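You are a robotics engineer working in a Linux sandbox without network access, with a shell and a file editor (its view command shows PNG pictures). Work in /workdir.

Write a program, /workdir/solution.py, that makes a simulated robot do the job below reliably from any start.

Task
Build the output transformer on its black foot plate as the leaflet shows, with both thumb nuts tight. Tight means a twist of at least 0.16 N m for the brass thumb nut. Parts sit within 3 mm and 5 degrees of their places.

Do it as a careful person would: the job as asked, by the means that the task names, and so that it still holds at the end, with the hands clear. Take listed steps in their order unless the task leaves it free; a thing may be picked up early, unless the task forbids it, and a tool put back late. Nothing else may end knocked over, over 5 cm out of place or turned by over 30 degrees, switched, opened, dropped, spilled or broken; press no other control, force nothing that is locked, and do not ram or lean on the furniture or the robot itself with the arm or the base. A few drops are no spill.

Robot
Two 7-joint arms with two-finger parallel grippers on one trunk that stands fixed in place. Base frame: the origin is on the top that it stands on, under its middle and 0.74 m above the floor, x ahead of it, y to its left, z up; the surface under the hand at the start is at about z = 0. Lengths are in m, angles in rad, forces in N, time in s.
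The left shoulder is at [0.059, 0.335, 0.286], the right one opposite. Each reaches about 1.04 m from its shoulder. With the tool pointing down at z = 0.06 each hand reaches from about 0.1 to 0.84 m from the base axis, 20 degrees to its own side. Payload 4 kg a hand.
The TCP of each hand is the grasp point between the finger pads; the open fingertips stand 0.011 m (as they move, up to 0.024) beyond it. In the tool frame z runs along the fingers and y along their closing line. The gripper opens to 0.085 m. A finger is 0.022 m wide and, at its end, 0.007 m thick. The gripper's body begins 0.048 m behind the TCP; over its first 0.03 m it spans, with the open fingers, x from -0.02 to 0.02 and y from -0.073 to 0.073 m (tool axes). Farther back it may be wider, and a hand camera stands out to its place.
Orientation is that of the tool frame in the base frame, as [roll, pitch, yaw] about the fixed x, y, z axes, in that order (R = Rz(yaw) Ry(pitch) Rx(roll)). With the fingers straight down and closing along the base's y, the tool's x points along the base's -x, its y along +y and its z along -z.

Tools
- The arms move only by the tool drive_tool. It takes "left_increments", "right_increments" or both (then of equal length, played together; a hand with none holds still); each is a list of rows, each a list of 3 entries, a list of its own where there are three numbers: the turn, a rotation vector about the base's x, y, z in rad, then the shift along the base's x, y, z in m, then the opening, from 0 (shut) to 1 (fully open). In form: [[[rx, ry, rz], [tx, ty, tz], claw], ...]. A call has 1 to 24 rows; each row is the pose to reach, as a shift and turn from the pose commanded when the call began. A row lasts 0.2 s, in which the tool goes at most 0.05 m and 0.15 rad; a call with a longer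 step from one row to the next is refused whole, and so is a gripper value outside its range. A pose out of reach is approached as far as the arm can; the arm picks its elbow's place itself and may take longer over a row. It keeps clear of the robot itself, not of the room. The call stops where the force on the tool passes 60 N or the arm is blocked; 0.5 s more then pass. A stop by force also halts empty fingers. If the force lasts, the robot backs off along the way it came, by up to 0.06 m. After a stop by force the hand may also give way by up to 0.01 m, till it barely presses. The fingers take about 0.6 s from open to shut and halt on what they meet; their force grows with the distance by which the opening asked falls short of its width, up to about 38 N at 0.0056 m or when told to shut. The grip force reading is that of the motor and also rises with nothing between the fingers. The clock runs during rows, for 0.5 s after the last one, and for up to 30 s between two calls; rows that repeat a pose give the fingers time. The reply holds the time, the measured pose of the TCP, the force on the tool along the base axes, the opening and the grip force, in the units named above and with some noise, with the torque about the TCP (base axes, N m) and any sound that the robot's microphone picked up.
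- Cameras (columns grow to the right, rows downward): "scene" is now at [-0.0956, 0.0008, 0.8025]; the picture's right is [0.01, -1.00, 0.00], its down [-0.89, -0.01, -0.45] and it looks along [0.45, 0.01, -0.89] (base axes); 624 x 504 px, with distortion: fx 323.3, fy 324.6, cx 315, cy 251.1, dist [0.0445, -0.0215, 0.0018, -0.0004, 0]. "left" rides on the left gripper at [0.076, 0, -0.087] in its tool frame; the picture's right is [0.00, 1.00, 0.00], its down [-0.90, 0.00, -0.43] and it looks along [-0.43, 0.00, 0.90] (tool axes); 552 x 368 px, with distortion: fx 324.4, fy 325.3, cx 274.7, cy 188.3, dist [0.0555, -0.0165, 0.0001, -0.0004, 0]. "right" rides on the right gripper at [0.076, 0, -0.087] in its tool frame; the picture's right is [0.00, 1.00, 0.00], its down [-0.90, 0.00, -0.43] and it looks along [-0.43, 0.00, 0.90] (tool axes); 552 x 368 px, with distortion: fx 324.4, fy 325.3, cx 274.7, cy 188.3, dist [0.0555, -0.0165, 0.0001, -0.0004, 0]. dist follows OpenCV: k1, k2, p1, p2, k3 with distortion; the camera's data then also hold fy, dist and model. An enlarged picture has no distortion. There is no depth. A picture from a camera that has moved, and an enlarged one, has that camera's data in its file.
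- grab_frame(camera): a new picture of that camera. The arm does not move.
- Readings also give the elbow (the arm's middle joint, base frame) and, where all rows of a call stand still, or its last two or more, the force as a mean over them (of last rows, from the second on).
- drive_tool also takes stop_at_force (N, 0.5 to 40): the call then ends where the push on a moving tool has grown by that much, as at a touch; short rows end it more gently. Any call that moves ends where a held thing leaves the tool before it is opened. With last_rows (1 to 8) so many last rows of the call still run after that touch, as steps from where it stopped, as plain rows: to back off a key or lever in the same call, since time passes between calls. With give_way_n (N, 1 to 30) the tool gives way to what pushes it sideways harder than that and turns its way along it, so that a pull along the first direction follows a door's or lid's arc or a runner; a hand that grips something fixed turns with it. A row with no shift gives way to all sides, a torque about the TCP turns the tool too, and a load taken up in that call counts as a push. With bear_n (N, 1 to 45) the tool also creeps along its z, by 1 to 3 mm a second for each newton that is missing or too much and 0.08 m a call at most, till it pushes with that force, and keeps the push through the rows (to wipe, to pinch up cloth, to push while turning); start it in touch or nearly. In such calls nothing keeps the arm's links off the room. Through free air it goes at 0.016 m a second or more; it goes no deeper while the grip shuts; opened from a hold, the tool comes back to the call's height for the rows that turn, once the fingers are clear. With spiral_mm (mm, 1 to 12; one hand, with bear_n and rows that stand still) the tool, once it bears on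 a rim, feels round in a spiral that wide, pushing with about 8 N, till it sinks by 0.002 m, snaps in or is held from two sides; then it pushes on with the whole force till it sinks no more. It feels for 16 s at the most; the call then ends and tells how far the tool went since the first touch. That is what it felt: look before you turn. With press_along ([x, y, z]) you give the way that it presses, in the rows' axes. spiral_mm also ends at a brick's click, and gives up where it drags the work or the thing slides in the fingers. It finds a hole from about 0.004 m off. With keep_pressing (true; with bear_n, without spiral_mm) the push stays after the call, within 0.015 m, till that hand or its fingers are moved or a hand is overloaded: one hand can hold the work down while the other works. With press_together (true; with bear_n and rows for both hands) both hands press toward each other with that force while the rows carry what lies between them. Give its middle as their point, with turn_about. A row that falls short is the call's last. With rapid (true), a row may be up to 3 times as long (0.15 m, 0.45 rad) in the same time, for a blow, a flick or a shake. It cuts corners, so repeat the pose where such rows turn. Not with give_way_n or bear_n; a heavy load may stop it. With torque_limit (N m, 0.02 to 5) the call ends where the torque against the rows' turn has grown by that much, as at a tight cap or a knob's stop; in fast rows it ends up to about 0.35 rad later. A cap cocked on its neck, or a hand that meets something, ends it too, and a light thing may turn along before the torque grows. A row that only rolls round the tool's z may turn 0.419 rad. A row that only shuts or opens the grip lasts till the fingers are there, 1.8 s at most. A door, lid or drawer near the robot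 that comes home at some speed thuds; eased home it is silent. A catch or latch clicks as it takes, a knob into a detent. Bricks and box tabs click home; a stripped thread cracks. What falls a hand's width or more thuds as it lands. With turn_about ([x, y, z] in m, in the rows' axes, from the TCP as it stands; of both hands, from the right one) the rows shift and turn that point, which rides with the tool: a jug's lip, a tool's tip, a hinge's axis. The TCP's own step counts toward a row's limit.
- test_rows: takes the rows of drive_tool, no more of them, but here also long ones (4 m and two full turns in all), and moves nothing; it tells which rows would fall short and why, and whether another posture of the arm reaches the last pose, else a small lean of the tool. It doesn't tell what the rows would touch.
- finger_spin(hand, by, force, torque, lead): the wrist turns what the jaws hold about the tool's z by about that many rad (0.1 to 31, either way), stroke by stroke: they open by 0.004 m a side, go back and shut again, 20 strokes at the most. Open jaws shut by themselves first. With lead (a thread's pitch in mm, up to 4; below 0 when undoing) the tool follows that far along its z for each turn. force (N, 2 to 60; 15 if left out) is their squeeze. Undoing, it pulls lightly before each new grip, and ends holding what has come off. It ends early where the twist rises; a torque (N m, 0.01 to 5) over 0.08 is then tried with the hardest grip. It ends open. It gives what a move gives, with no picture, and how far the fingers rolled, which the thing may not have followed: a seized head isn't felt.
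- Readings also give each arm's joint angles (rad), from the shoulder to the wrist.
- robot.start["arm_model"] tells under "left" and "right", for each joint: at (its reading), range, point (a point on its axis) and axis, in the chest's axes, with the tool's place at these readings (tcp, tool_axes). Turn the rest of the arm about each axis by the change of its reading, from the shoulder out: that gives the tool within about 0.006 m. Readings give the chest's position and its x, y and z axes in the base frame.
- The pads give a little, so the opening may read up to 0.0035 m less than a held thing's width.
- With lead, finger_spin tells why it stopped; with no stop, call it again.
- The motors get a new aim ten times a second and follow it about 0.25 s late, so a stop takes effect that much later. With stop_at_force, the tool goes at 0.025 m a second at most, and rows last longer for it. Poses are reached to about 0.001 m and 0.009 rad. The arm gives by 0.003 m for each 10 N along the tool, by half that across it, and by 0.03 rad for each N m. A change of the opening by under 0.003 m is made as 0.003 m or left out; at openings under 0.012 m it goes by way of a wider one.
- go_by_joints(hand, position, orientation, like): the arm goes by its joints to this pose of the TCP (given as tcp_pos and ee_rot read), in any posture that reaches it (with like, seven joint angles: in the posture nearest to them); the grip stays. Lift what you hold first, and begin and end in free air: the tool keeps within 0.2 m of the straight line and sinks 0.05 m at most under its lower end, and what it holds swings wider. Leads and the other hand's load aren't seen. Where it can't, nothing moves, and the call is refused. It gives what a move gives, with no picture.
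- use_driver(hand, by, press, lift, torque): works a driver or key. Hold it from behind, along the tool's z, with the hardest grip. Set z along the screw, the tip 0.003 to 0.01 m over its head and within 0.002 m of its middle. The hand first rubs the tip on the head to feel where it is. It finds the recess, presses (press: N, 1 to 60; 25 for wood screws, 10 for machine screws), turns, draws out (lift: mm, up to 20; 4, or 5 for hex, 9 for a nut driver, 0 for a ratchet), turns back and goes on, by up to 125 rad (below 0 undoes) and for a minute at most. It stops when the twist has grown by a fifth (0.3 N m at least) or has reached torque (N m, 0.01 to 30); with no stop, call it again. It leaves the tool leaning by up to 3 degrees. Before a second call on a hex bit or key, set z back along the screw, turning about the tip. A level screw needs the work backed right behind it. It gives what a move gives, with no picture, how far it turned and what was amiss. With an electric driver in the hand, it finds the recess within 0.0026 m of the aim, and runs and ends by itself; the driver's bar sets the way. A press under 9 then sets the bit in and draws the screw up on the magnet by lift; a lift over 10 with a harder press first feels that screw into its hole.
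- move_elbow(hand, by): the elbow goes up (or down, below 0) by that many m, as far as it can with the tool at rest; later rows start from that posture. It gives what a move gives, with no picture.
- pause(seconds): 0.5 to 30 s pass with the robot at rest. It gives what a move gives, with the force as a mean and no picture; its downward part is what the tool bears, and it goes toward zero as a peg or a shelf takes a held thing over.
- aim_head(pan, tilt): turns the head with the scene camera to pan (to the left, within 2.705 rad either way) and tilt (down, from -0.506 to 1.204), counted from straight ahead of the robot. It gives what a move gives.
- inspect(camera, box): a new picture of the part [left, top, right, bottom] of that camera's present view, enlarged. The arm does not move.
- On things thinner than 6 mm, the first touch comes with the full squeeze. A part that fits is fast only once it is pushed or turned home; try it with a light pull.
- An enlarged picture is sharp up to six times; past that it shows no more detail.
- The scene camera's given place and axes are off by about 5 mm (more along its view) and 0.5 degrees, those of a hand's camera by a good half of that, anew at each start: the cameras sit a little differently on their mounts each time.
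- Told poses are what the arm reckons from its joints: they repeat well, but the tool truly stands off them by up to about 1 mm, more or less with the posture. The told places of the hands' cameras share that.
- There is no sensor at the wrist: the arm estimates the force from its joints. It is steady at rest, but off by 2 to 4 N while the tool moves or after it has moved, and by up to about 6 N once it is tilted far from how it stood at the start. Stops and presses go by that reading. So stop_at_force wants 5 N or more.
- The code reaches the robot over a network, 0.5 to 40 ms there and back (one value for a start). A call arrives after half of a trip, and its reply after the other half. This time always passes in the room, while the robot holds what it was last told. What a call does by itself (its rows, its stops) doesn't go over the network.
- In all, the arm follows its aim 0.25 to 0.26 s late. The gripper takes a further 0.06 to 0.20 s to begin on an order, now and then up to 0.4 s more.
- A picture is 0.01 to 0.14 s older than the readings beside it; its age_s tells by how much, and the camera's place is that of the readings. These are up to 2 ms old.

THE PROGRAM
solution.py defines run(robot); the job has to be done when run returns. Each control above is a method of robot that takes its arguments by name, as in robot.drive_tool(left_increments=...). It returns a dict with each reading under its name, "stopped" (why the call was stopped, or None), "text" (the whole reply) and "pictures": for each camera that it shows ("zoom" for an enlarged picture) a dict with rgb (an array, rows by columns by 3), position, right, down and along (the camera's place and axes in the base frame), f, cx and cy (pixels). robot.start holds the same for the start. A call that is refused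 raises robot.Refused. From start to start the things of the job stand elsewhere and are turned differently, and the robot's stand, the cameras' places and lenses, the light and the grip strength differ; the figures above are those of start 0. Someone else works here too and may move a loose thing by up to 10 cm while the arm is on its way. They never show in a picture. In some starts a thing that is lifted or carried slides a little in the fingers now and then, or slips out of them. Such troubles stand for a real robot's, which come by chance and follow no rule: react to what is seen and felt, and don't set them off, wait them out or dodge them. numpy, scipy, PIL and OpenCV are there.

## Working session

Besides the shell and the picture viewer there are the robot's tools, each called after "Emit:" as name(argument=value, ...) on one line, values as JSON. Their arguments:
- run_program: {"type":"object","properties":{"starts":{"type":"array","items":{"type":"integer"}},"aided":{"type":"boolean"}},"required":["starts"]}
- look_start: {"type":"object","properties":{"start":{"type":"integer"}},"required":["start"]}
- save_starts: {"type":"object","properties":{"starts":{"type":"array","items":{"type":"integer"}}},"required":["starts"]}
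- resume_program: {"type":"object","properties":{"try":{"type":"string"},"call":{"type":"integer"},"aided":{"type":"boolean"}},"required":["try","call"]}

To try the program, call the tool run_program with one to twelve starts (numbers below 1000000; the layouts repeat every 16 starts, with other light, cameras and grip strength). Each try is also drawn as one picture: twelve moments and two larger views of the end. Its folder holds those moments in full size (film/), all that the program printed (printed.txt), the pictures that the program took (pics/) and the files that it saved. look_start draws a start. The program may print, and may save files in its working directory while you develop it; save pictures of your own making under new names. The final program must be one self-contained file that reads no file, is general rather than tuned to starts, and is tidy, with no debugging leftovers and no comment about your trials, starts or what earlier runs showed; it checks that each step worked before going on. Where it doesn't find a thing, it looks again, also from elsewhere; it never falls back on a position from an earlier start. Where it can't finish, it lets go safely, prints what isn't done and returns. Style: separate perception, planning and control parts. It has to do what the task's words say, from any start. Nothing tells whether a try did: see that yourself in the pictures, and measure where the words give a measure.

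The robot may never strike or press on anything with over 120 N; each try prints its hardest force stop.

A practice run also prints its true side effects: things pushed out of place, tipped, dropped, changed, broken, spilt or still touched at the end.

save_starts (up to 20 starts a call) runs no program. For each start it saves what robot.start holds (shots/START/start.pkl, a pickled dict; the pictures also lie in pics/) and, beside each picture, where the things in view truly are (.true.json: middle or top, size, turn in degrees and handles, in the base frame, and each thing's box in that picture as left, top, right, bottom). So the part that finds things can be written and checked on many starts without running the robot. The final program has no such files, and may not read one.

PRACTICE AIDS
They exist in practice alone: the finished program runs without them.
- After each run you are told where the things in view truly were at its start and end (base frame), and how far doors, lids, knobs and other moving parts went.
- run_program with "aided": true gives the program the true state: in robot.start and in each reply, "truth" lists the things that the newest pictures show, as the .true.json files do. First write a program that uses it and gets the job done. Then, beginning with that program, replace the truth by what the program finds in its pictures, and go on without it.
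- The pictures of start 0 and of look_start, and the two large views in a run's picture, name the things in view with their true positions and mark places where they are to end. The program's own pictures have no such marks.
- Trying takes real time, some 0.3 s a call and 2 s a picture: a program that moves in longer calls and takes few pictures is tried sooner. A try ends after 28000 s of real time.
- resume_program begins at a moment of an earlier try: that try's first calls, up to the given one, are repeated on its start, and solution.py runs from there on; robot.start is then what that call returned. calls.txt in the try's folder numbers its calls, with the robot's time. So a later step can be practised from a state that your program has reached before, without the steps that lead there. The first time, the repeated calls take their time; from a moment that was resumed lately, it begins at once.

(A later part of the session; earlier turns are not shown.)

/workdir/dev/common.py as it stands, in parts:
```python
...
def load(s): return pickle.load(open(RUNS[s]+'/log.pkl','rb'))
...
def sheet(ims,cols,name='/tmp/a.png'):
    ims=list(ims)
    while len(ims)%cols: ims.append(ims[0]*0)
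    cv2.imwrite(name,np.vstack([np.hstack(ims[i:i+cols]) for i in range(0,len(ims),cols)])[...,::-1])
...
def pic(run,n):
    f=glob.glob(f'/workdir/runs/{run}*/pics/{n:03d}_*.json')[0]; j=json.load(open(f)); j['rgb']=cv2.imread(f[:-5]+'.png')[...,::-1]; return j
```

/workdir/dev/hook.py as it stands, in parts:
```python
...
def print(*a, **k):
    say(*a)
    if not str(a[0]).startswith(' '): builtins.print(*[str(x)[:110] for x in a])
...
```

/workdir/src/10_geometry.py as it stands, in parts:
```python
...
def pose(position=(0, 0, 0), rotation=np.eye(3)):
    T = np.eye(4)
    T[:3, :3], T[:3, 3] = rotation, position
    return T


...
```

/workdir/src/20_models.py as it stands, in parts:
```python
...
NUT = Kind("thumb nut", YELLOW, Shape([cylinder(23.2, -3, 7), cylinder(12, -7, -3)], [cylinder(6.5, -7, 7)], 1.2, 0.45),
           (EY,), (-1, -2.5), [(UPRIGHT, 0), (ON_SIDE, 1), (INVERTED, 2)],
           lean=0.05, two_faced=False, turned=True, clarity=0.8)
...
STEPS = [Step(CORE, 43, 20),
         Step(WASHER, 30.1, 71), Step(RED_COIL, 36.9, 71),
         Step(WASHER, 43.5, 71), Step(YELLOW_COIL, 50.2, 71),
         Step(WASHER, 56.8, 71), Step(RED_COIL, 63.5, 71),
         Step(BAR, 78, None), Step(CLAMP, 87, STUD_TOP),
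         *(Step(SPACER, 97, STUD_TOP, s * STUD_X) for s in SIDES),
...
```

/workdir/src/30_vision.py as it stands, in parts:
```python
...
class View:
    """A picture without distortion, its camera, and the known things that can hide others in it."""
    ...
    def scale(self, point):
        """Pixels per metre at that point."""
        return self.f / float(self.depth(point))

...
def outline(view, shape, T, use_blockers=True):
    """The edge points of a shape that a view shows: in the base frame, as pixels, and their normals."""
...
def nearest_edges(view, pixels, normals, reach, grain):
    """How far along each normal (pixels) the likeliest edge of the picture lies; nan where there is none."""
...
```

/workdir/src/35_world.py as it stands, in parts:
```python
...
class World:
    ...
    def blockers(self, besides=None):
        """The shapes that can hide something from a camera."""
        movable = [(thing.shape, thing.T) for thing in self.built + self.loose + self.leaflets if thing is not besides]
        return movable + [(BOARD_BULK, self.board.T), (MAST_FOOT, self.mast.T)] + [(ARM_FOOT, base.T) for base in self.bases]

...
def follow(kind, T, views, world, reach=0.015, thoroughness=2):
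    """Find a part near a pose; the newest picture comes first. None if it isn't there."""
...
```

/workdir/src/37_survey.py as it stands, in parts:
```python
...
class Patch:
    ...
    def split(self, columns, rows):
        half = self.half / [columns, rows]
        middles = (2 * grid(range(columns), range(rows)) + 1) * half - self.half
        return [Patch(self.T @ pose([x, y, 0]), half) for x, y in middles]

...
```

```bash
cd /workdir && tail -20 runs/018_start7/log.txt | cut -c1-260; echo ------; grep -n "STEP 12" runs/018_start2/log.txt | head -2; awk '/STEP 12/{f=1} f' runs/018_start2/log.txt | head -90 | cut -c1-220
```

```text
    arm = self.handler.take(self.scout.find(step.kind), reference.T @ seat)
  File "solution.py", line 1732, in take
    grip, planned = self.choose_grip(part, seat), part.T
                    ~~~~~~~~~~~~~~~~^^^^^^^^^^^^
  File "solution.py", line 1696, in choose_grip
    or planner.plan(part, planner.resting_places(part), STEEPEST, shunned))
       ~~~~~~~~~~~~^^^^^^^^^^^^^^^^^^^^^^^^^^^^^^^^^^^^^^^^^^^^^^^^^^^^^^^
  File "solution.py", line 2153, in _plan_logged
    t = time.time(); g = _plan(self, part, goals, lean, shunned)
                         ~~~~~^^^^^^^^^^^^^^^^^^^^^^^^^^^^^^^^^^
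  File "solution.py", line 1208, in plan
    for cost, R, width in sorted(self.orientations(part, goals, lean), key=lambda item: item[0]):
                          ~~~~~~^^^^^^^^^^^^^^^^^^^^^^^^^^^^^^^^^^^^^^^^^^^^^^^^^^^^^^^^^^^^^^^^
  File "solution.py", line 1239, in orientations
    taking, giving = angle_between(z, -EZ), math.acos(np.clip((downs @ (R.T @ z)).max(), -1, 1))
                                                               ~~~~~~^~~~~~~~~~~
ValueError: matmul: Input operand 1 has a mismatch in its core dimension 0, with gufunc signature (n?,k),(k,m?)->(n?,m?) (size 3 is different from 0)

  73.0 ValueError: matmul: Input operand 1 has a mismatch in its core dimension 0, with gufunc signature (n?,k),(k,m?)->(n?,m?) (size 3 is different from 0)
  73.0 sim 73 s, real 94 s
------
292: 572.7 STEP 12 thumb nut 477
 572.7 STEP 12 thumb nut 477
 572.7    plan thumb nut 1 ('right', 'cost 0.09', 'tilt 0', 'yaw 15', 'open 35', array([-0.  ,  0.  , 25.17])) 0.2s
 580.0    follow #198 q0.89 m1.11 at [ 326.6  -163.4    17.59] moved [ 1.29  0.52  1.42 -0.37  3.59  0.  ] 0.5s
 580.0    plan thumb nut 1 ('left', 'cost 0.15', 'tilt 0', 'yaw -90', 'open 35', array([ 0.  ,  0.  , 25.17])) 0.4s
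 587.7    follow #199 q1.00 m1.25 at [ 328.79 -164.85   12.63] moved [   2.18   -1.45   -4.96 -247.1  -361.94    0.82] 0.5s
 587.7    plan thumb nut 1 None 0.4s
 587.7    plan thumb nut 3 ('left', 'cost 0.98', 'tilt 10', 'yaw -35', 'open 35', array([ 0.  , -0.  , 25.17])) 2.2s
 597.1    follow #200 q0.80 m0.99 at [ 327.   -165.01   17.31] moved [ -1.78  -0.16   4.68 248.18 360.8   -0.11] 0.6s
 597.1    follow #201 q0.82 m1.03 at [ 327.11 -164.85   17.35] moved [0.1  0.16 0.04 0.07 2.58 0.  ] 0.9s
 597.1    plan thumb nut 1 ('right', 'cost 0.09', 'tilt 0', 'yaw 45', 'open 35', array([ 0.  ,  0.  , 25.17])) 0.2s
 607.7    follow #202 q0.93 m1.16 at [ 326.46 -163.39   17.79] moved [-0.65  1.46  0.44 -1.29 -1.17  0.  ] 0.6s
 607.7    plan thumb nut 1 ('right', 'cost 0.07', 'tilt 0', 'yaw 15', 'open 35', array([ 0.  ,  0.  , 25.17])) 0.2s
 611.4    follow #203 q0.95 m1.19 at [ 326.23 -167.83   10.64] moved [  -0.23   -4.43   -7.15 -452.51 -336.48    1.57] 0.5s
 611.4    follow #204 q0.89 m1.11 at [ 326.67 -163.34   17.96] moved [  0.44   4.49   7.32 454.77 336.89  -0.94] 0.9s
 616.1      [499] drive_tool r {'stop_at_force': 9} [ 326.8 -163.6   42.8] F [0.3, 0.6, 1.4] w 0.0355 q3 -0.01 
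 619.7    find_in_hand #205 q0.84 at [-0.74 -0.56 25.64] moved [-0.75 -0.56  0.71  3.39 -7.07  0.02] 0.0s
 623.2    refine #206 q0.81 at [298.85  -5.12   3.15] moved [ -1.32   0.3    1.39  -7.16   3.05 -12.67] 0.1s
 623.2    find_in_hand #208 q0.76 at [-0.34  0.23 25.65] moved [ 0.4   0.79  0.01  5.13 -1.63  0.04] 0.0s
 625.1    find_in_hand #209 q0.82 at [ 0.23  0.11 25.38] moved [  0.57  -0.12  -0.27 -15.76  12.26   0.05] 0.0s
 625.9    aim error [-0.93 -0.63 -0.48  3.51  5.69  4.15]
 625.9    find_in_hand #210 q0.82 at [ 0.09 -0.07 25.38] moved [-0.14 -0.18  0.   -1.06 -1.87  0.  ] 0.1s
 626.8    aim error [ 0.61  0.57  0.62 -4.24 -3.26 -4.74]
 626.8    find_in_hand #211 q0.83 at [ 0.55 -0.14 24.88] moved [ 0.39 -0.15 -0.49  3.76  1.28 -0.01] 0.0s
 627.6    aim error [ 0.37  0.24 -0.44  3.33 -3.39 -4.77]
 629.8      [517] drive_tool r {'stop_at_force': 5} [299.7  53.1 149. ] F [-0.4, 1.7, 0.6] w 0.024 q3 -0.04 stopped in row 9 (right hand): the force on the tool changed by as much as was asked; the commanded pose now lie
 629.8    touch [-0.37 -0.34  4.94]
 693.4 STEP 13 thumb nut 519
 693.4    plan thumb nut 1 ('left', 'cost 0.14', 'tilt 0', 'yaw 75', 'open 35', array([-0.  ,  0.  , 25.17])) 0.4s
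 704.9    follow #212 q0.86 m1.07 at [488.18 102.84  17.36] moved [ 0.16 -1.13  1.09 -0.22  3.44  0.  ] 0.6s
 704.9    plan thumb nut 1 ('left', 'cost 0.09', 'tilt 0', 'yaw 45', 'open 35', array([ 0.  ,  0.  , 25.17])) 0.1s
 709.0    follow #213 q0.82 m0.99 at [488.41 102.53  17.19] moved [ 0.24 -0.31 -0.18  0.91 -1.56 -0.  ] 0.6s
 709.0    follow #214 q0.84 m1.01 at [488.31 102.71  17.41] moved [-0.1   0.18  0.22  0.07  2.05  0.  ] 0.9s
 713.8      [530] drive_tool l {'stop_at_force': 9} [488.1 102.9  42.7] F [-1.0, -0.4, 1.6] w 0.0353 q3 0.01 
 717.8    find_in_hand #215 q0.80 at [-0.15  0.92 26.62] moved [-0.14  0.92  1.33 -5.43 -4.6  -0.02] 0.0s
 721.7    refine #216 q0.31 at [300.19  -6.31  10.46] moved [ 1.34 -1.19  7.31 -1.91  0.28  1.94] 0.1s
 721.7    find_in_hand #218 q0.94 at [ 0.88  1.11 26.35] moved [ 1.03  0.19 -0.27 -1.26 -7.15 -0.01] 0.1s
 723.6    find_in_hand #219 q0.87 at [ 1.15  0.85 25.93] moved [ 0.28 -0.27 -0.41 -0.44  7.29 -0.  ] 0.0s
 724.4    aim error [-0.18  0.21 -0.21  2.74  4.33 -1.75]
 724.4    find_in_hand #220 q0.92 at [ 1.22  1.21 25.85] moved [ 0.06  0.36 -0.08 -0.47 -0.79 -0.  ] 0.0s
 725.2    aim error [-0.17 -0.63 -0.54 -5.57  4.15 -1.78]
 725.2    find_in_hand #221 q0.87 at [ 0.87  0.74 25.95] moved [-0.32 -0.29  0.05 -1.74 -2.08 -0.01] 0.0s
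 726.1    aim error [0.22 0.05 0.77 2.28 3.32 6.25]
 728.2      [548] drive_tool l {'stop_at_force': 5} [299.3 -62.4 156. ] F [0.1, -2.1, -0.2] w 0.024 q3 -0.01 
 728.2    touch [-0.15 -0.26  3.22]
 750.8      [549] finger_spin l  [299.9 -62.5 152.6] F [-0.3, 0.2, 0.0] w 0.0 q3 -0.34 the grip shut on nothing
 751.8 STEP 14 fasten 550
 758.8    find_nut #222 q0.77 at [300.31 -63.21 123.05] moved [ 0.16  0.27 -3.83 13.92 -9.45  0.03] 0.3s
 758.8    gap 5.278750908261319 0.7658730158730159
 763.5      [560] drive_tool l {'stop_at_force': 9} [300.9 -63.4 157.9] F [-1.2, -0.5, -1.2] w 0.0355 q3 -0.02 
 765.8      [561] finger_spin l  [300.7 -63.2 157.9] F [-0.5, 0.1, -0.6] w 0.0 q3 -0.02 the jaws are shut, and hold nothing
 770.1    find_nut #224 q0.80 at [300.18 -63.29 123.11] moved [ 0.04  0.19 -3.77  4.15  5.44 -0.06] 0.3s
 770.1    gap 5.338222593023696 0.796812749003984
 774.8      [571] drive_tool l {'stop_at_force': 9} [299.8 -63.3 158.1] F [0.2, 1.1, 0.4] w 0.0355 q3 -0.03 
 777.1      [572] finger_spin l  [299.8 -63.2 158.1] F [0.3, 1.1, 0.6] w 0.0 q3 -0.03 the jaws are shut, and hold nothing
 781.4    find_nut #226 q0.83 at [299.85 -63.57 122.2 ] moved [-0.29 -0.09 -4.67  3.62 20.94 -0.16] 0.3s
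 781.4    gap 4.4305350722694055 0.8326693227091634
 785.8      [582] drive_tool l {'stop_at_force': 9} [300.  -63.1 157.4] F [-1.0, 0.8, 0.8] w 0.0355 q3 -0.03 
 788.2      [583] finger_spin l  [300.  -63.1 157.3] F [-1.1, 0.6, 0.9] w 0.0 q3 -0.03 the jaws are shut, and hold nothing
 792.6    find_nut #228 q0.80 at [300.5  -63.36 123.4 ] moved [ 0.35  0.12 -3.48 20.82  7.48 -0.21] 0.3s
 792.6    gap 5.629926568827097 0.804
 797.3      [593] drive_tool l {'stop_at_force': 9} [300.2 -63.5 157.9] F [1.2, 1.7, 0.8] w 0.0355 q3 -0.04 
 799.6      [594] finger_spin l  [300.2 -63.5 157.8] F [1.0, 1.7, 0.7] w 0.0 q3 -0.04 the jaws are shut, and hold nothing
 803.9    find_nut #230 q0.81 at [300.39 -63.09 122.55] moved [ 0.24  0.39 -4.32 24.31 20.57 -0.26] 0.3s
 803.9    gap 4.785900402025624 0.808
 808.6      [604] drive_tool l {'stop_at_force': 9} [300.2 -63.2 157.8] F [-1.8, 0.1, -0.4] w 0.0355 q3 -0.04 
 811.0      [605] finger_spin l  [300.2 -63.4 157.7] F [-1.2, 0.3, 0.7] w 0.0 q3 -0.04 the jaws are shut, and hold nothing
 811.9 !! SETBACK a thumb nut doesn't run down
 811.9 Setback: a thumb nut doesn't run down
 812.6 STEP 14 fasten 607
 815.7    find_nut #232 q0.85 at [299.85 -63.62 121.92] moved [-0.3  -0.14 -4.95  3.8  24.92 -0.18] 0.3s
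 815.7    gap 4.155983569344469 0.852589641434263
 820.7      [616] drive_tool l {'stop_at_force': 9} [299.5 -63.  156.7] F [-1.6, 0.9, 0.4] w 0.0355 q3 -0.05 
 823.0      [617] finger_spin l  [299.4 -63.1 156.7] F [-1.6, 0.9, 0.5] w 0.0 q3 -0.05 the jaws are shut, and hold nothing
 827.0    find_nut #234 q0.43 at [302.08 -65.25 127.39] moved [   1.93   -1.77    0.51   10.61 -109.58    1.27] 0.3s
 827.0    gap 9.620105158318259 0.4330708661417323
 832.1      [627] drive_tool l {'stop_at_force': 9} [300.2 -63.6 161.7] F [0.2, 0.4, -0.1] w 0.0355 q3 -0.06 
 834.4      [628] finger_spin l  [300.2 -63.6 161.5] F [0.0, 0.5, -0.1] w 0.0 q3 -0.06 the jaws are shut, and hold nothing
 838.6    find_nut #236 q0.86 at [299.88 -63.55 122.2 ] moved [-0.26 -0.07 -4.67  6.07 19.24 -0.16] 0.3s
 838.6    gap 4.433744432537405 0.8565737051792829
 843.1      [638] drive_tool l {'stop_at_force': 9} [300.1 -63.7 156.9] F [-0.4, -0.2, 0.6] w 0.0355 q3 -0.06 
 845.4      [639] finger_spin l  [300.2 -63.7 156.9] F [-0.7, 0.6, -0.5] w 0.0 q3 -0.06 the jaws are shut, and hold nothing
 849.8    find_nut #238 q0.77 at [300.39 -63.17 123.07] moved [  0.25   0.31  -3.8   17.99 -17.92   0.03] 0.3s
 849.8    gap 5.302364230058622 0.7698412698412699
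 854.7      [649] drive_tool l {'stop_at_force': 9} [299.8 -63.2 157.3] F [-1.2, -1.9, 1.5] w 0.0353 q3 -0.07 
 857.0      [650] finger_spin l  [299.7 -63.2 157.3] F [-1.3, -2.0, 0.7] w 0.0 q3 -0.06 the jaws are shut, and hold nothing
 861.0    find_nut #240 q0.79 at [300.33 -63.23 123.16] moved [ 0.18  0.25 -3.72 18.85 -6.88 -0.01] 0.3s
 861.0    gap 5.389900359977197 0.7896825396825397
 865.7      [660] drive_tool l {'stop_at_force': 9} [300.1 -63.1 158.1] F [-1.9, -1.2, -0.1] w 0.0353 q3 -0.07 
 868.1      [661] finger_spin l  [300.6 -63.5 158. ] F [-2.0, -0.6, 0.6] w 0.0 q3 -0.07 the jaws are shut, and hold nothing
 869.0 !! SETBACK a thumb nut doesn't run down
```

```bash
cd /workdir && cat dev/fits.py; cat dev/ed.py; python dev/fits.py 018_start2 4 12 198-209 && cp /tmp/a.png /tmp/b.png && python dev/fits.py 018_start2 4 12 214-225; grep -n "refine" runs/018_start2/log.txt | cut -c1-170 | head -50
```

```text
# fits.py RUN cols n1 n2 a-b ... -> /tmp/a.png
import sys,cv2,numpy as np,glob
run=sorted(glob.glob('/workdir/runs/'+sys.argv[1]+'*'))[0]; cols=int(sys.argv[2]); ns=[]
for a in sys.argv[3:]:
    ns+=list(range(int(a.split('-')[0]),int(a.split('-')[-1])+1))
ims=[cv2.imread(run+'/fits/%03d.jpg'%n) for n in ns]; ims=[cv2.resize(i,(480,320)) for i in ims if i is not None]
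while len(ims)%cols: ims.append(ims[0]*0)
im=np.vstack([np.hstack(ims[i:i+cols]) for i in range(0,len(ims),cols)])
if im.shape[1]>1600: im=cv2.resize(im,None,fx=1600/im.shape[1],fy=1600/im.shape[1],interpolation=cv2.INTER_AREA)
cv2.imwrite('/tmp/a.png',im)
def sub(p,a,b,n=1):
    p='/workdir/src/'+p if '/' not in p else p
    s=open(p).read(); assert s.count(a)>=1,(p,a); open(p,'w').write(s.replace(a,b) if n==0 else s.replace(a,b,n))
def cut(p,a,b,new):
    "replace from the start of a up to (not including) b"
    p='/workdir/src/'+p if '/' not in p else p
    s=open(p).read(); i=s.index(a); j=s.index(b,i) if b else len(s); open(p,'w').write(s[:i]+new+s[j:])
2:  11.2    refine #1 q0.79 at [353.72  -0.11  -0.08] moved [-0.41  1.28 -0.08 -3.5   1.56 -0.44] 0.0s
16:  30.4    refine #15 q0.75 at [300.16  -5.57   0.03] moved [ 0.01  0.13 -0.09 -0.77 -0.63 -0.69] 0.0s
17:  30.4    refine #16 q0.85 at [300.2   -6.36   0.42] moved [ 0.05 -0.67  0.3  -2.71  1.58  0.74] 0.0s
18:  30.4    refine #17 q0.80 at [300.04  -5.62   0.35] moved [-0.11  0.07  0.23  0.05  0.31  0.16] 0.0s
19:  30.4    refine #18 q0.92 at [299.82  -5.62  -0.01] moved [-0.33  0.08 -0.14  0.05  1.1  -0.17] 0.0s
20:  30.4    refine #19 q0.82 at [300.44  -5.65   0.01] moved [ 0.29  0.05 -0.11  0.65  0.28 -0.53] 0.0s
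26:  61.5    refine #25 q0.87 at [299.12  -4.47   1.07] moved [-0.16  0.01  0.16 -0.97  1.4   1.17] 0.1s
27:  61.5    refine #26 q0.87 at [299.63  -4.65   1.29] moved [ 0.34 -0.18  0.38 -0.08 -0.03  0.44] 0.0s
28:  61.5    refine #27 q0.85 at [298.65  -4.44   0.55] moved [-0.64  0.04 -0.36 -0.61  2.98  0.32] 0.1s
29:  61.5    refine #28 q0.87 at [299.57  -4.45   1.05] moved [0.29 0.02 0.14 1.73 0.78 0.3 ] 0.1s
30:  61.5    refine #29 q0.74 at [299.21  -4.48   0.83] moved [-0.08 -0.   -0.09 -0.05  0.38 -1.69] 0.1s
31:  65.6    refine #30 q0.73 at [356.13  -1.39  -0.5 ] moved [-3.16  3.1  -1.37  0.1  14.89  5.03] 0.0s
39:  65.6    refine #38 q0.63 at [357.4   -5.89   0.47] moved [-1.89 -1.4  -0.4   1.46 -4.53  1.08] 0.1s
51: 104.8    refine #46 q0.78 at [299.97  -5.34   0.19] moved [ 0.69 -0.86 -0.72  0.6   1.07  2.31] 0.2s
61: 120.1    refine #52 q0.89 at [299.88  -5.35  43.09] moved [-0.17  0.01 -0.1  -0.13  0.14 -3.58] 0.1s
71: 145.1    refine #58 q0.87 at [299.66  -5.14  43.  ] moved [-0.22  0.22 -0.09  0.94 -1.56  0.61] 0.1s
81: 161.5    refine #64 q0.75 at [299.63  -4.54  30.99] moved [-0.03  0.58  0.89 -5.63 -2.79 -2.97] 0.1s
91: 181.0    refine #70 q0.85 at [299.9   -5.07  43.32] moved [ 0.24  0.06  0.32  1.22  0.72 -1.11] 0.1s
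101: 196.9    refine #76 q0.66 at [299.36  -5.87  37.51] moved [-0.53 -0.81  0.29 -8.09 14.61  7.87] 0.1s
111: 217.7    refine #82 q0.90 at [298.98  -4.36  44.17] moved [-0.92  0.71  0.85 -0.8   1.66 -0.99] 0.1s
121: 232.8    refine #88 q0.71 at [299.65  -3.77  46.45] moved [ 0.67  0.59  1.78 16.02 11.93 -1.03] 0.1s
131: 257.3    refine #94 q0.87 at [300.01  -5.02  43.15] moved [ 1.04 -0.66 -1.02 -1.81 -1.82  1.08] 0.1s
141: 272.0    refine #100 q0.76 at [299.93  -5.6   50.31] moved [-0.09 -0.58 -0.05 -1.62  8.99 -4.3 ] 0.1s
151: 292.6    refine #106 q0.88 at [299.17  -4.52  44.28] moved [-0.85  0.5   1.13 -0.09  1.28 -1.43] 0.1s
161: 306.6    refine #112 q0.86 at [300.18  -4.47  58.44] moved [ 0.98  0.05  0.35 -8.2  -5.94  4.29] 0.1s
171: 328.0    refine #118 q0.89 at [300.53  -5.56  42.89] moved [ 1.37 -1.04 -1.4   0.85 -0.63  2.21] 0.1s
181: 341.9    refine #124 q0.69 at [300.08  -4.84  63.33] moved [-0.49  0.74 -0.05 10.36 -3.5   4.59] 0.1s
196: 373.8    refine #133 q0.73 at [299.23  -4.26   0.5 ] moved [-0.74  1.08  0.31  1.66  0.07  0.21] 0.1s
206: 388.1    refine #139 q0.86 at [299.36  -4.58  78.22] moved [ -0.02  -0.13  -0.27  -3.67 -10.73   0.34] 0.1s
216: 412.5    refine #145 q0.83 at [299.95  -5.72   0.72] moved [ 0.72 -1.46  0.22 -2.57 -0.83 -2.26] 0.3s
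226: 429.0    refine #153 q0.87 at [299.97  -5.97  87.17] moved [-0.07 -0.27 -0.54  9.75  3.59  3.53] 0.1s
237: 462.6    refine #161 q0.89 at [300.03  -5.59   1.09] moved [ 0.09  0.14  0.37 -1.18  1.62  0.87] 0.1s
247: 477.1    refine #167 q0.94 at [299.94  52.46  97.44] moved [-0.3  -0.09 -0.57  3.   -3.08 -0.01] 0.1s
259: 510.6    refine #174 q0.77 at [299.97  -4.61   1.31] moved [-0.06  0.98  0.23  1.09 -2.55 -4.11] 0.1s
269: 524.9    refine #180 q0.92 at [299.32 -63.16  97.63] moved [-0.48 -0.58 -0.7  -1.75  5.33 -0.  ] 0.1s
279: 558.2    refine #186 q0.93 at [300.17  -5.42   1.77] moved [ 0.2  -0.81  0.45  2.25  0.43  5.37] 0.2s
289: 572.7    refine #194 q0.82 at [300.49  -5.65 106.55] moved [ 0.26 -0.02 -2.22 -1.03 17.55  4.19] 0.1s
308: 623.2    refine #206 q0.81 at [298.85  -5.12   3.15] moved [ -1.32   0.3    1.39  -7.16   3.05 -12.67] 0.1s
326: 721.7    refine #216 q0.31 at [300.19  -6.31  10.46] moved [ 1.34 -1.19  7.31 -1.91  0.28  1.94] 0.1s
```

View /tmp/a.png

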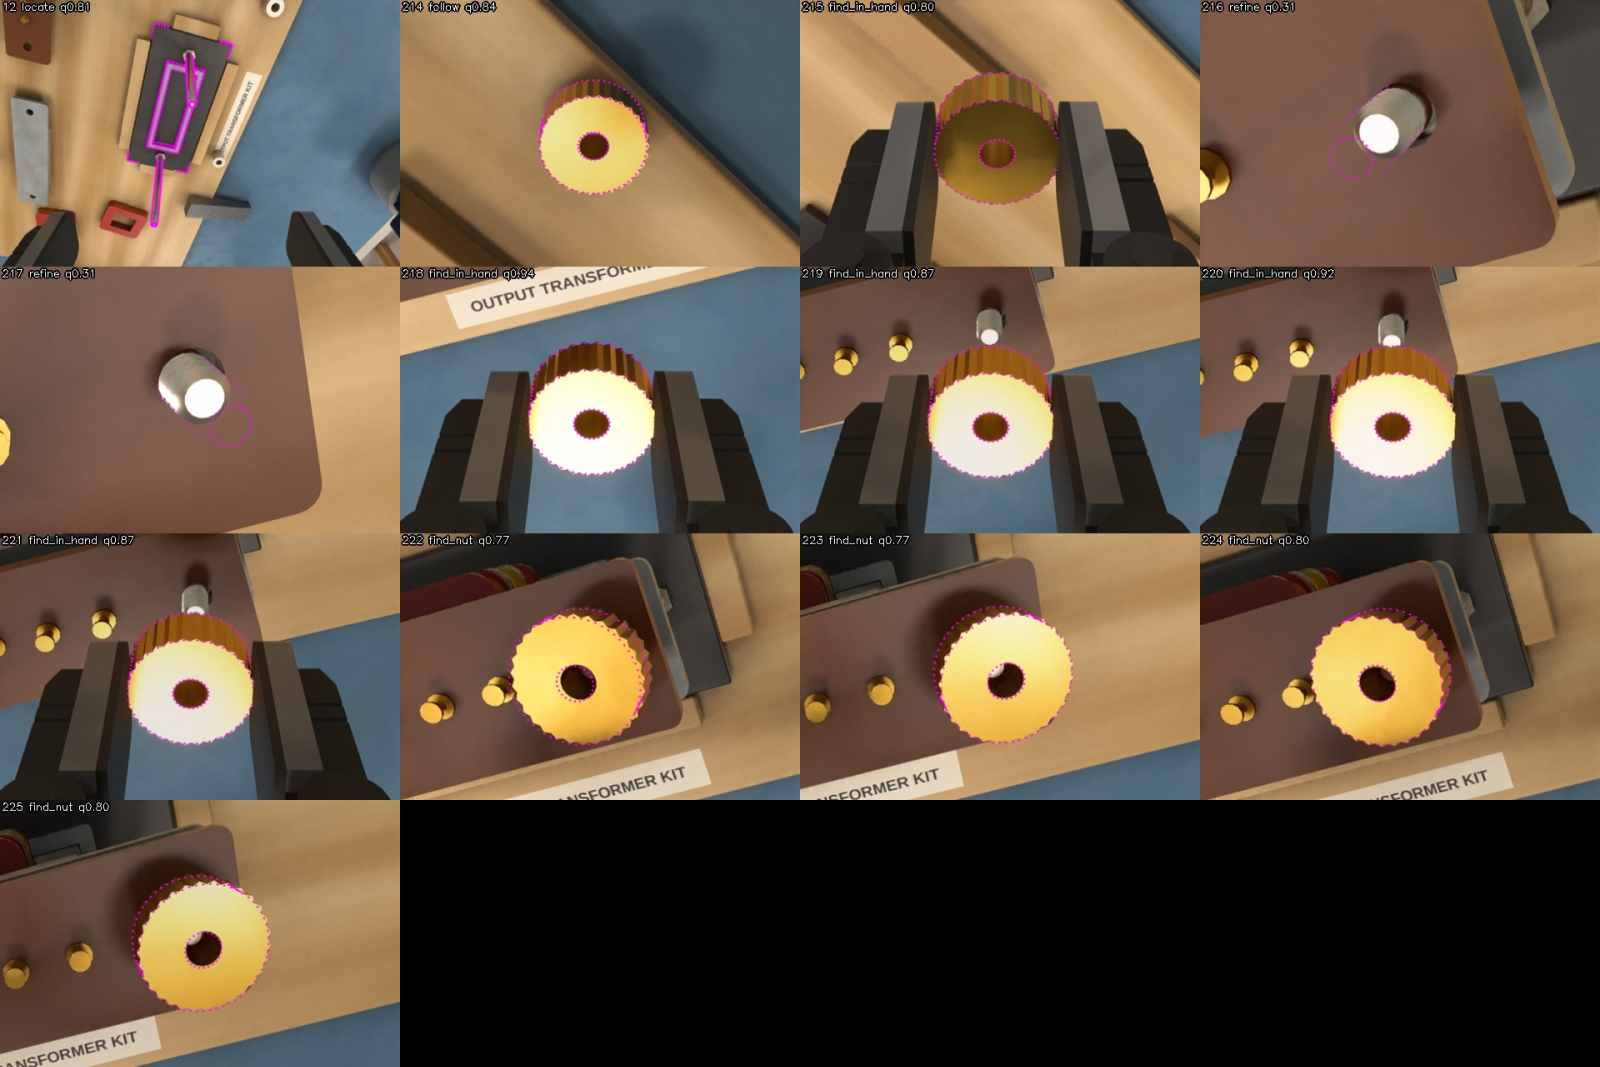

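View /tmp/b.png

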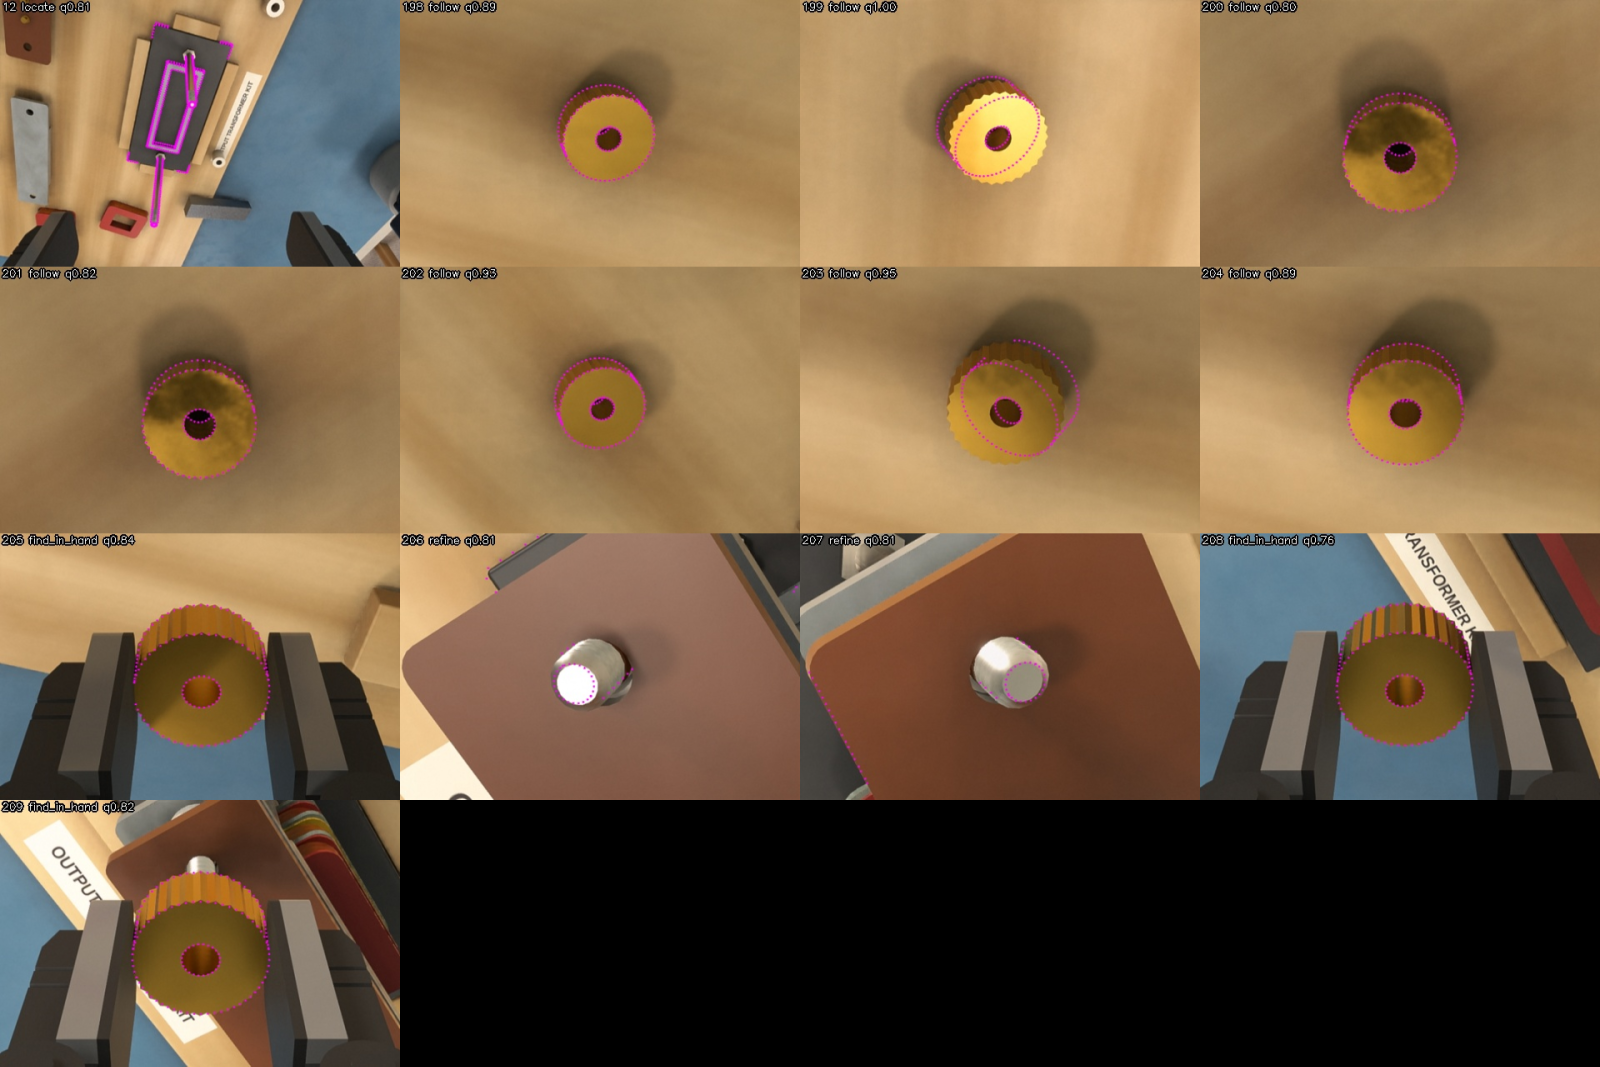

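```bash
cd /workdir && ls runs/018_start2 | head -40; ls runs/018_start2/pics | sed -n '150,200p' | tr '\n' ' '; cat dev/common.py; sed -n '476,552p' runs/018_start2/calls.txt | cut -c1-90 | grep -n inspect
```

```text
calls.txt
film
film.png
fits
log.txt
pics
printed.txt
solution.py
state_0_42.pkl
state_10_399.pkl
state_11_438.pkl
state_12_477.pkl
state_13_519.pkl
state_14_1055.pkl
state_14_1111.pkl
state_14_1167.pkl
state_14_550.pkl
state_14_607.pkl
state_14_663.pkl
state_14_719.pkl
state_14_775.pkl
state_14_831.pkl
state_14_887.pkl
state_14_943.pkl
state_14_999.pkl
state_1_76.pkl
state_2_110.pkl
state_3_144.pkl
state_4_179.pkl
state_5_214.pkl
state_6_249.pkl
state_7_284.pkl
state_8_325.pkl
state_9_364.pkl
1157_zoom.png 1167_zoom.json 1167_zoom.png 1169_zoom.json 1169_zoom.png 1179_zoom.json 1179_zoom.png 1181_zoom.json 1181_zoom.png 1190_zoom.json 1190_zoom.png 1192_zoom.json 1192_zoom.png 1201_zoom.json 1201_zoom.png 1203_zoom.json 1203_zoom.png 1212_zoom.json 1212_zoom.png 1214_zoom.json 1214_zoom.png 1224_zoom.json 1224_zoom.png 1226_zoom.json 1226_zoom.png 1235_zoom.json 1235_zoom.png 1237_zoom.json 1237_zoom.png 1247_zoom.json 1247_zoom.png 1249_zoom.json 1249_zoom.png 124_zoom.json 124_zoom.png 1258_zoom.json 1258_zoom.png 1260_zoom.json 1260_zoom.png 1269_zoom.json 1269_zoom.png 126_zoom.json 126_zoom.png 1271_zoom.json 1271_zoom.png 130_zoom.json 130_zoom.png 132_zoom.json 132_zoom.png 139_zoom.json 139_zoom.png import glob,pickle,time,sys
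for f in sorted(glob.glob('/workdir/src/*.py')): exec(compile(open(f).read(),f,'exec'))
np.set_printoptions(precision=2,suppress=True,linewidth=190)
RUNS={s:f'/workdir/runs/{"007" if s in(4,8) else "008"}_start{s}' for s in(0,1,3,4,6,7,8,10,11,14)}
def load(s): return pickle.load(open(RUNS[s]+'/log.pkl','rb'))
def draw(view,items,crop=None,w=400):
    im=np.clip(view.rgb,0,255).astype(np.uint8); allp=[]
    pts=[(outline(view,sh,T)[1],c) for sh,T,c in items]
    x0=y0=0; s=w/im.shape[1]
    if crop and pts and len(pts[0][0]):
        p=pts[0][0]; c=(p.min(0)+p.max(0))/2; r=max((p.max(0)-p.min(0)).max()*crop/2,20); x0,y0=c[0]-r,c[1]-r*.75; s=w/2/r
    im=cv2.warpAffine(im,np.array([[s,0,-x0*s],[0,s,-y0*s]]),(w,int(w*.75)),flags=cv2.INTER_CUBIC)
    for p,c in pts:
        for u in p: cv2.circle(im,tuple(np.round((u-[x0,y0])*s*16).astype(int).tolist()),10,c,-1,cv2.LINE_AA,4)
    return im
def label(im,t,y=12): cv2.putText(im,t,(2,y),0,.42,(0,0,0),3); cv2.putText(im,t,(2,y),0,.42,(255,255,255),1); return im
def sheet(ims,cols,name='/tmp/a.png'):
    ims=list(ims)
    while len(ims)%cols: ims.append(ims[0]*0)
    cv2.imwrite(name,np.vstack([np.hstack(ims[i:i+cols]) for i in range(0,len(ims),cols)])[...,::-1])
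MAG=(255,0,255);GRN=(0,255,0)
NAMES = {'brass thumb nut': NUT, 'brown terminal board': TERMINAL, 'ceramic spacer': SPACER, 'core bar': BAR, 'insulating washer': WASHER,
         'red coil': RED_COIL, 'yellow coil': YELLOW_COIL, 'steel clamp': CLAMP, 'three-legged core': CORE}
def true_parts(d):
    out=[]
    for t in d['truth']:
        if t['name'] in NAMES:
            k=NAMES[t['name']]; p=np.array(t['centre'])+EZ*{CLAMP:0.003,TERMINAL:-0.003}.get(k,0)
            if not any(k is o[0] and norm(p-o[1][:3,3])<0.004 for o in out): out.append((k,pose(p,rot(EZ*math.radians(t['yaw']))),t.get('tilt',0)))
    return out
import json
def pic(run,n):
    f=glob.glob(f'/workdir/runs/{run}*/pics/{n:03d}_*.json')[0]; j=json.load(open(f)); j['rgb']=cv2.imread(f[:-5]+'.png')[...,::-1]; return j
2:477 572.7 s inspect
6:481 580.0 s inspect
10:485 587.7 s inspect
13:488 597.1 s inspect
19:494 607.8 s inspect
22:497 611.4 s inspect
28:503 619.8 s inspect
30:505 621.8 s inspect
32:507 623.2 s inspect
33:508 623.4 s inspect
36:511 625.1 s inspect
38:513 626.0 s inspect
40:515 626.8 s inspect
50:525 705.0 s inspect
53:528 709.1 s inspect
59:534 717.8 s inspect
61:536 720.4 s inspect
63:538 721.7 s inspect
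64:539 721.9 s inspect
67:542 723.6 s inspect
69:544 724.5 s inspect
71:546 725.3 s inspect
```

```bash
cd /workdir && df -h /workdir | tail -1; du -sh runs/018_start2 runs; cat > dev/rp.py <<'E'
# helpers to load states / recorded fit arguments of a run offline
exec(open('/workdir/dev/common.py').read())
import pickle,os
_CONST = {n: v for n, v in list(globals().items()) if isinstance(v, (Kind, Shape))}
class _U(pickle.Unpickler):
    run=None
    def persistent_load(self, k):
        if k[0]=='rgb': return View(pic(self.run,k[1])).rgb
        if k[0]=='cache': return {}
        if k[0]=='ones': return np.ones(k[1],np.float32)
        return STEPS[k[1]] if k[0] == 'step' else None if k[0] == 'robot' else globals()[k[1]].shape if k[0] == 's' else globals()[k[1]]
def state(run,name):
    f=glob.glob(f'/workdir/runs/{run}*/{name}*.pkl')[0]; u=_U(open(f,'rb')); u.run=run; return u.load()
def args(run,n): return state(run,'args/%03d'%n)
E
cat > /tmp/t.py <<'E'
exec(open('/workdir/dev/rp.py').read())
b=state('018_start2','state_12_'); w=b.world; arm=b.pilot.arms[0]
part=[p for p in w.loose if p.kind is NUT][0]; print([p.T[:3,3] for p in w.loose])
v=View(pic('018_start2',486) if glob.glob('runs/018_start2/pics/486_*') else pic('018_start2',485),arm.correction,w.blockers(part))
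T=pose([.3266,-.1634,.01759])
_r=refine
def refine(*a,**k):
    f=_r(*a,**k); print('  refine',a[1][:3,3]*1e3,a[1][:3,2],'->',f.T[:3,3]*1e3,f.T[:3,2],round(f.quality,2),len(outline(v,NUT.shape,f.T)[0])); return f
f=follow(NUT,T,[v],w); print(f.T,f.quality)
E
ls runs/018_start2/pics | grep -E '^48' | tr '\n' ' '; python /tmp/t.py
```

```text
/dev/vda        252G  2.9G   79G   4% /
257M	runs/018_start2
1.2G	runs
480_zoom.json 480_zoom.png 482_zoom.json 482_zoom.png 488_zoom.json 488_zoom.png [array([ 0.33, -0.16,  0.02]), array([0.49, 0.1 , 0.02])]Traceback (most recent call last):
  File "/tmp/t.py", line 4, in <module>
    v=View(pic('018_start2',486) if glob.glob('runs/018_start2/pics/486_*') else pic('018_start2',485),arm.correction,w.blockers(part))
                                                                                 ~~~^^^^^^^^^^^^^^^^^^
  File "<string>", line 33, in pic
IndexError: list index out of range
```

```bash
cd /workdir && ls runs/018_start2/pics | grep png | sed 's/_.*//' | sort -n | tr '\n' ' ' | cut -c1-1500; echo; grep -E "inspect|grab" runs/018_start2/calls.txt | cut -d' ' -f1 | tr '\n' ' ' | cut -c1-1200; cat runs/018_start2/pics/480_zoom.json | head -c 600
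```

```text
000 000 000 007 009 010 012 015 018 020 023 027 029 032 034 037 039 040 041 042 043 044 045 046 047 048 049 053 055 062 065 067 068 071 074 076 086 088 092 094 101 103 106 107 110 112 114 124 126 130 132 139 141 143 144 147 149 151 162 164 168 171 177 179 182 183 186 188 190 200 202 206 209 215 217 220 221 224 226 228 237 240 244 246 253 255 257 258 261 263 265 275 277 281 283 290 292 294 295 298 300 302 312 314 317 319 325 327 333 335 337 338 342 344 346 355 357 362 364 370 372 374 376 378 379 382 384 386 396 398 401 405 411 413 415 416 419 421 423 433 435 438 443 445 452 454 456 457 460 462 464 473 475 480 482 488 490 492 495 497 498 501 503 505 514 516 520 525 528 534 537 544 546 548 549 552 554 556 567 570 576 578 580 581 584 586 588 597 599 608 610 619 621 631 633 642 644 654 656 665 667 677 679 688 690 699 701 711 713 723 725 734 736 745 747 756 758 769 771 780 782 791 793 802 804 813 815 826 828 837 839 848 850 859 861 871 873 883 885 894 896 905 907 916 918 928 930 940 942 951 953 962 964 973 975 985 987 997 999 1008 1010 1019 1021 1030 1032 1042 1044 1054 1056 1065 1067 1076 1078 1087 1089 1098 1100 1111 1113 1122 1124 1133 1135 1144 1146 1155 1157 1167 1169 1179 1181 1190 1192 1201 1203 1212 1214 1224 1226 1235 1237 1247 1249 1258 1260 1269 1271 

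6 8 9 11 13 15 17 19 22 24 26 28 30 32 33 34 35 36 37 38 39 40 41 42 45 47 53 55 57 58 61 63 65 74 76 79 81 87 89 91 92 95 97 99 108 110 113 115 121 123 125 126 129 131 133 142 144 148 150 156 158 160 161 164 166 168 177 179 183 185 191 193 195 196 199 201 203 212 214 218 220 226 228 230 231 234 236 238 247 249 253 255 261 263 265 266 269 271 273 282 284 287 289 294 296 302 304 306 307 310 312 314 323 325 329 331 337 339 341 343 345 346 349 351 353 362 364 367 370 376 378 380 381 384 386 388 397 399 402 407 409 415 417 419 420 423 425 427 436 438 442 444 450 452 454 456 458 459 462 464 466 475 477 481 485 488 494 497 503 505 507 508 511 513 515 525 528 534 536 538 539 542 544 546 554 556 565 567 576 578 587 589 598 600 610 612 621 623 632 634 643 645 654 656 666 668 677 679 688 690 699 701 710 712 722 724 733 735 744 746 755 757 766 768 778 780 789 791 800 802 811 813 822 824 834 836 845 847 856 858 867 869 878 880 890 892 901 903 912 914 923 925 934 936 946 948 957 959 968 970 979 981 990 992 1002 1004 1013 1015 1024 1026 1035 1037 1046 1048 1058 1060 1069 1071 1080 1082 1091 1093 1102 1104 1114 1116 1125 1127 1136 1138 1147 1149 1158 1160 1170 1172 1181 1183 1192 1194 1203 1205 1
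{"position": [0.4775, -0.1712, 0.2395], "right": [-1.0, 0.0002, -0.0068], "down": [-0.0027, 0.904, 0.4276], "along": [0.0063, 0.4276, -0.904], "f": 471.8, "cx": 172.6, "cy": 247.3, "age_s": 0.128}
```

```bash
cd /workdir && cat >> dev/rp.py <<'E'
def cpic(run,call):
    d=glob.glob(f'/workdir/runs/{run}*')[0]
    calls=[int(l.split()[0]) for l in open(d+'/calls.txt') if l[0].isdigit() and ('inspect' in l or 'grab' in l)]
    ns=sorted(int(os.path.basename(f).split('_')[0]) for f in glob.glob(d+'/pics/*.png')); ns=[n for n in ns if n]
    return pic(run,ns[calls.index(call)])
E
sed -i "s/^v=View.*/v=View(cpic('018_start2',485),arm.correction,w.blockers(part))/" /tmp/t.py; python /tmp/t.py
```

```text
[array([ 0.33, -0.16,  0.02]), array([0.49, 0.1 , 0.02])]
  refine [ 327.44 -164.92   17.59] [0. 0. 1.] -> [ 327.08 -164.62   17.24] [ 0.03 -0.    1.  ] 0.85 134
  refine [ 327.44 -164.92   17.59] [0. 0. 1.] -> [ 327.08 -164.62   17.23] [ 0.02 -0.    1.  ] 0.85 134
  refine [ 327.44 -164.92   17.59] [0. 0. 1.] -> [ 327.08 -164.67   17.33] [ 0.03 -0.    1.  ] 0.85 134
  refine [ 326.66 -164.16   16.  ] [0. 0. 1.] -> [ 327.03 -164.65   17.23] [0.03 0.   1.  ] 0.87 134
  refine [ 326.6 -163.4   16. ] [ 0. -0. -1.] -> [ 327.2  -164.67   21.33] [-0.03  0.01 -1.  ] 0.48 189
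  refine [ 325.76 -161.89   20.58] [ 0.48 -0.88  0.  ] -> [ 323.74 -158.35   13.01] [ 0.48 -0.88 -0.02] 0.27 122
  refine [ 323.81 -164.14   20.58] [ 1.   -0.06  0.  ] -> [ 323.52 -164.04   19.24] [0.99 0.05 0.16] 0.27 147
  refine [ 331.27 -168.63   20.58] [ 0.85 -0.53  0.  ] -> [ 333.17 -172.19   32.37] [ 0.69 -0.72 -0.1 ] 0.23 143
  refine [ 330.94 -164.16   20.58] [-1.   -0.08  0.  ] -> [ 332.25 -168.48   30.48] [-1.   -0.01  0.01] 0.25 151
  refine [ 328.56 -161.14   20.58] [-0.46 -0.89  0.  ] -> [ 328.52 -161.28   20.18] [-0.45 -0.88  0.12] 0.2 147
  refine [ 327.44 -164.92   17.59] [-0.  0.  1.] -> [ 327.08 -164.62   17.23] [ 0.02 -0.    1.  ] 0.85 134
  refine [ 325.82 -162.64   17.59] [ 0.28 -0.4   0.87] -> [ 323.57 -158.88    7.48] [ 0.22 -0.33  0.92] 0.76 84
  refine [ 324.37 -162.63   17.59] [ 0.41 -0.27  0.87] -> [ 324.17 -157.16    8.22] [ 0.12 -0.58  0.8 ] 0.85 107
  refine [ 326.48 -161.88   17.59] [ 0.12 -0.48  0.87] -> [ 323.78 -158.65    7.86] [ 0.2  -0.38  0.9 ] 0.67 97
  refine [ 327.86 -161.12   17.59] [-0.07 -0.49  0.87] -> [ 329.91 -168.08   24.5 ] [-0.16  0.11  0.98] 0.64 129
  refine [ 323.78 -164.15   17.59] [ 0.48 -0.1   0.87] -> [ 327.06 -164.58   17.16] [ 0.03 -0.    1.  ] 0.86 133
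  refine [ 328.65 -161.88   17.59] [-0.25 -0.43  0.87] -> [ 327.05 -164.61   17.18] [ 0.03 -0.    1.  ] 0.87 134
  refine [ 326.83 -164.2    16.  ] [-0.  0.  1.] -> [ 327.13 -164.54   16.84] [ 0. -0.  1.] 0.86 133
[[ 1.    0.    0.    0.33]
 [ 0.    1.   -0.   -0.16]
 [-0.    0.    1.    0.02]
 [ 0.    0.    0.    1.  ]] 0.8646616541353384
```

```bash
cd /workdir && cat > /tmp/t.py <<'E'
exec(open('/workdir/dev/rp.py').read())
b=state('018_start2','state_12_'); w=b.world; arm=b.pilot.arms[0]
part=[p for p in w.loose if p.kind is NUT][0]
v=View(cpic('018_start2',485),arm.correction,w.blockers(part))
T=pose([.3266,-.1634,.01759])
_r=refine; fits=[]
def refine(*a,**k):
    f=_r(*a,**k); fits.append(f); return f
f=follow(NUT,T,[v],w)
ims=[]
for f in [fits[0],fits[11],fits[12],fits[14]]:
    pts,px,nr=outline(v,NUT.shape,f.T); sc=v.scale(f.T[:3,3]); lim=max(0.4e-3*sc,1.5*NUT.shape.grain*sc,1.3)
    off=nearest_edges(v,px,nr,lim,NUT.shape.grain*sc)
    im=np.clip(v.rgb,0,255).astype(np.uint8).copy()
    for p,n,o in zip(px,nr,off):
        cv2.circle(im,tuple(np.round(p).astype(int).tolist()),1,(0,255,0) if abs(o)<0.6*lim else (255,0,0),-1)
    print(sc,lim,f.quality,np.mean(np.abs(off)<.6*lim)); ims.append(im)
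sheet(ims,2)
E
python /tmp/t.py
```

```text
5548.069358065149 3.7449468166939757 0.8507462686567164 0.8880597014925373
5292.943046105801 3.572736556121416 0.7582417582417582 0.75
5291.236645623278 3.5715847357957125 0.8488372093023255 0.4953271028037383
5745.6927570518465 3.8783426110099968 0.6384615384615384 0.627906976744186
```

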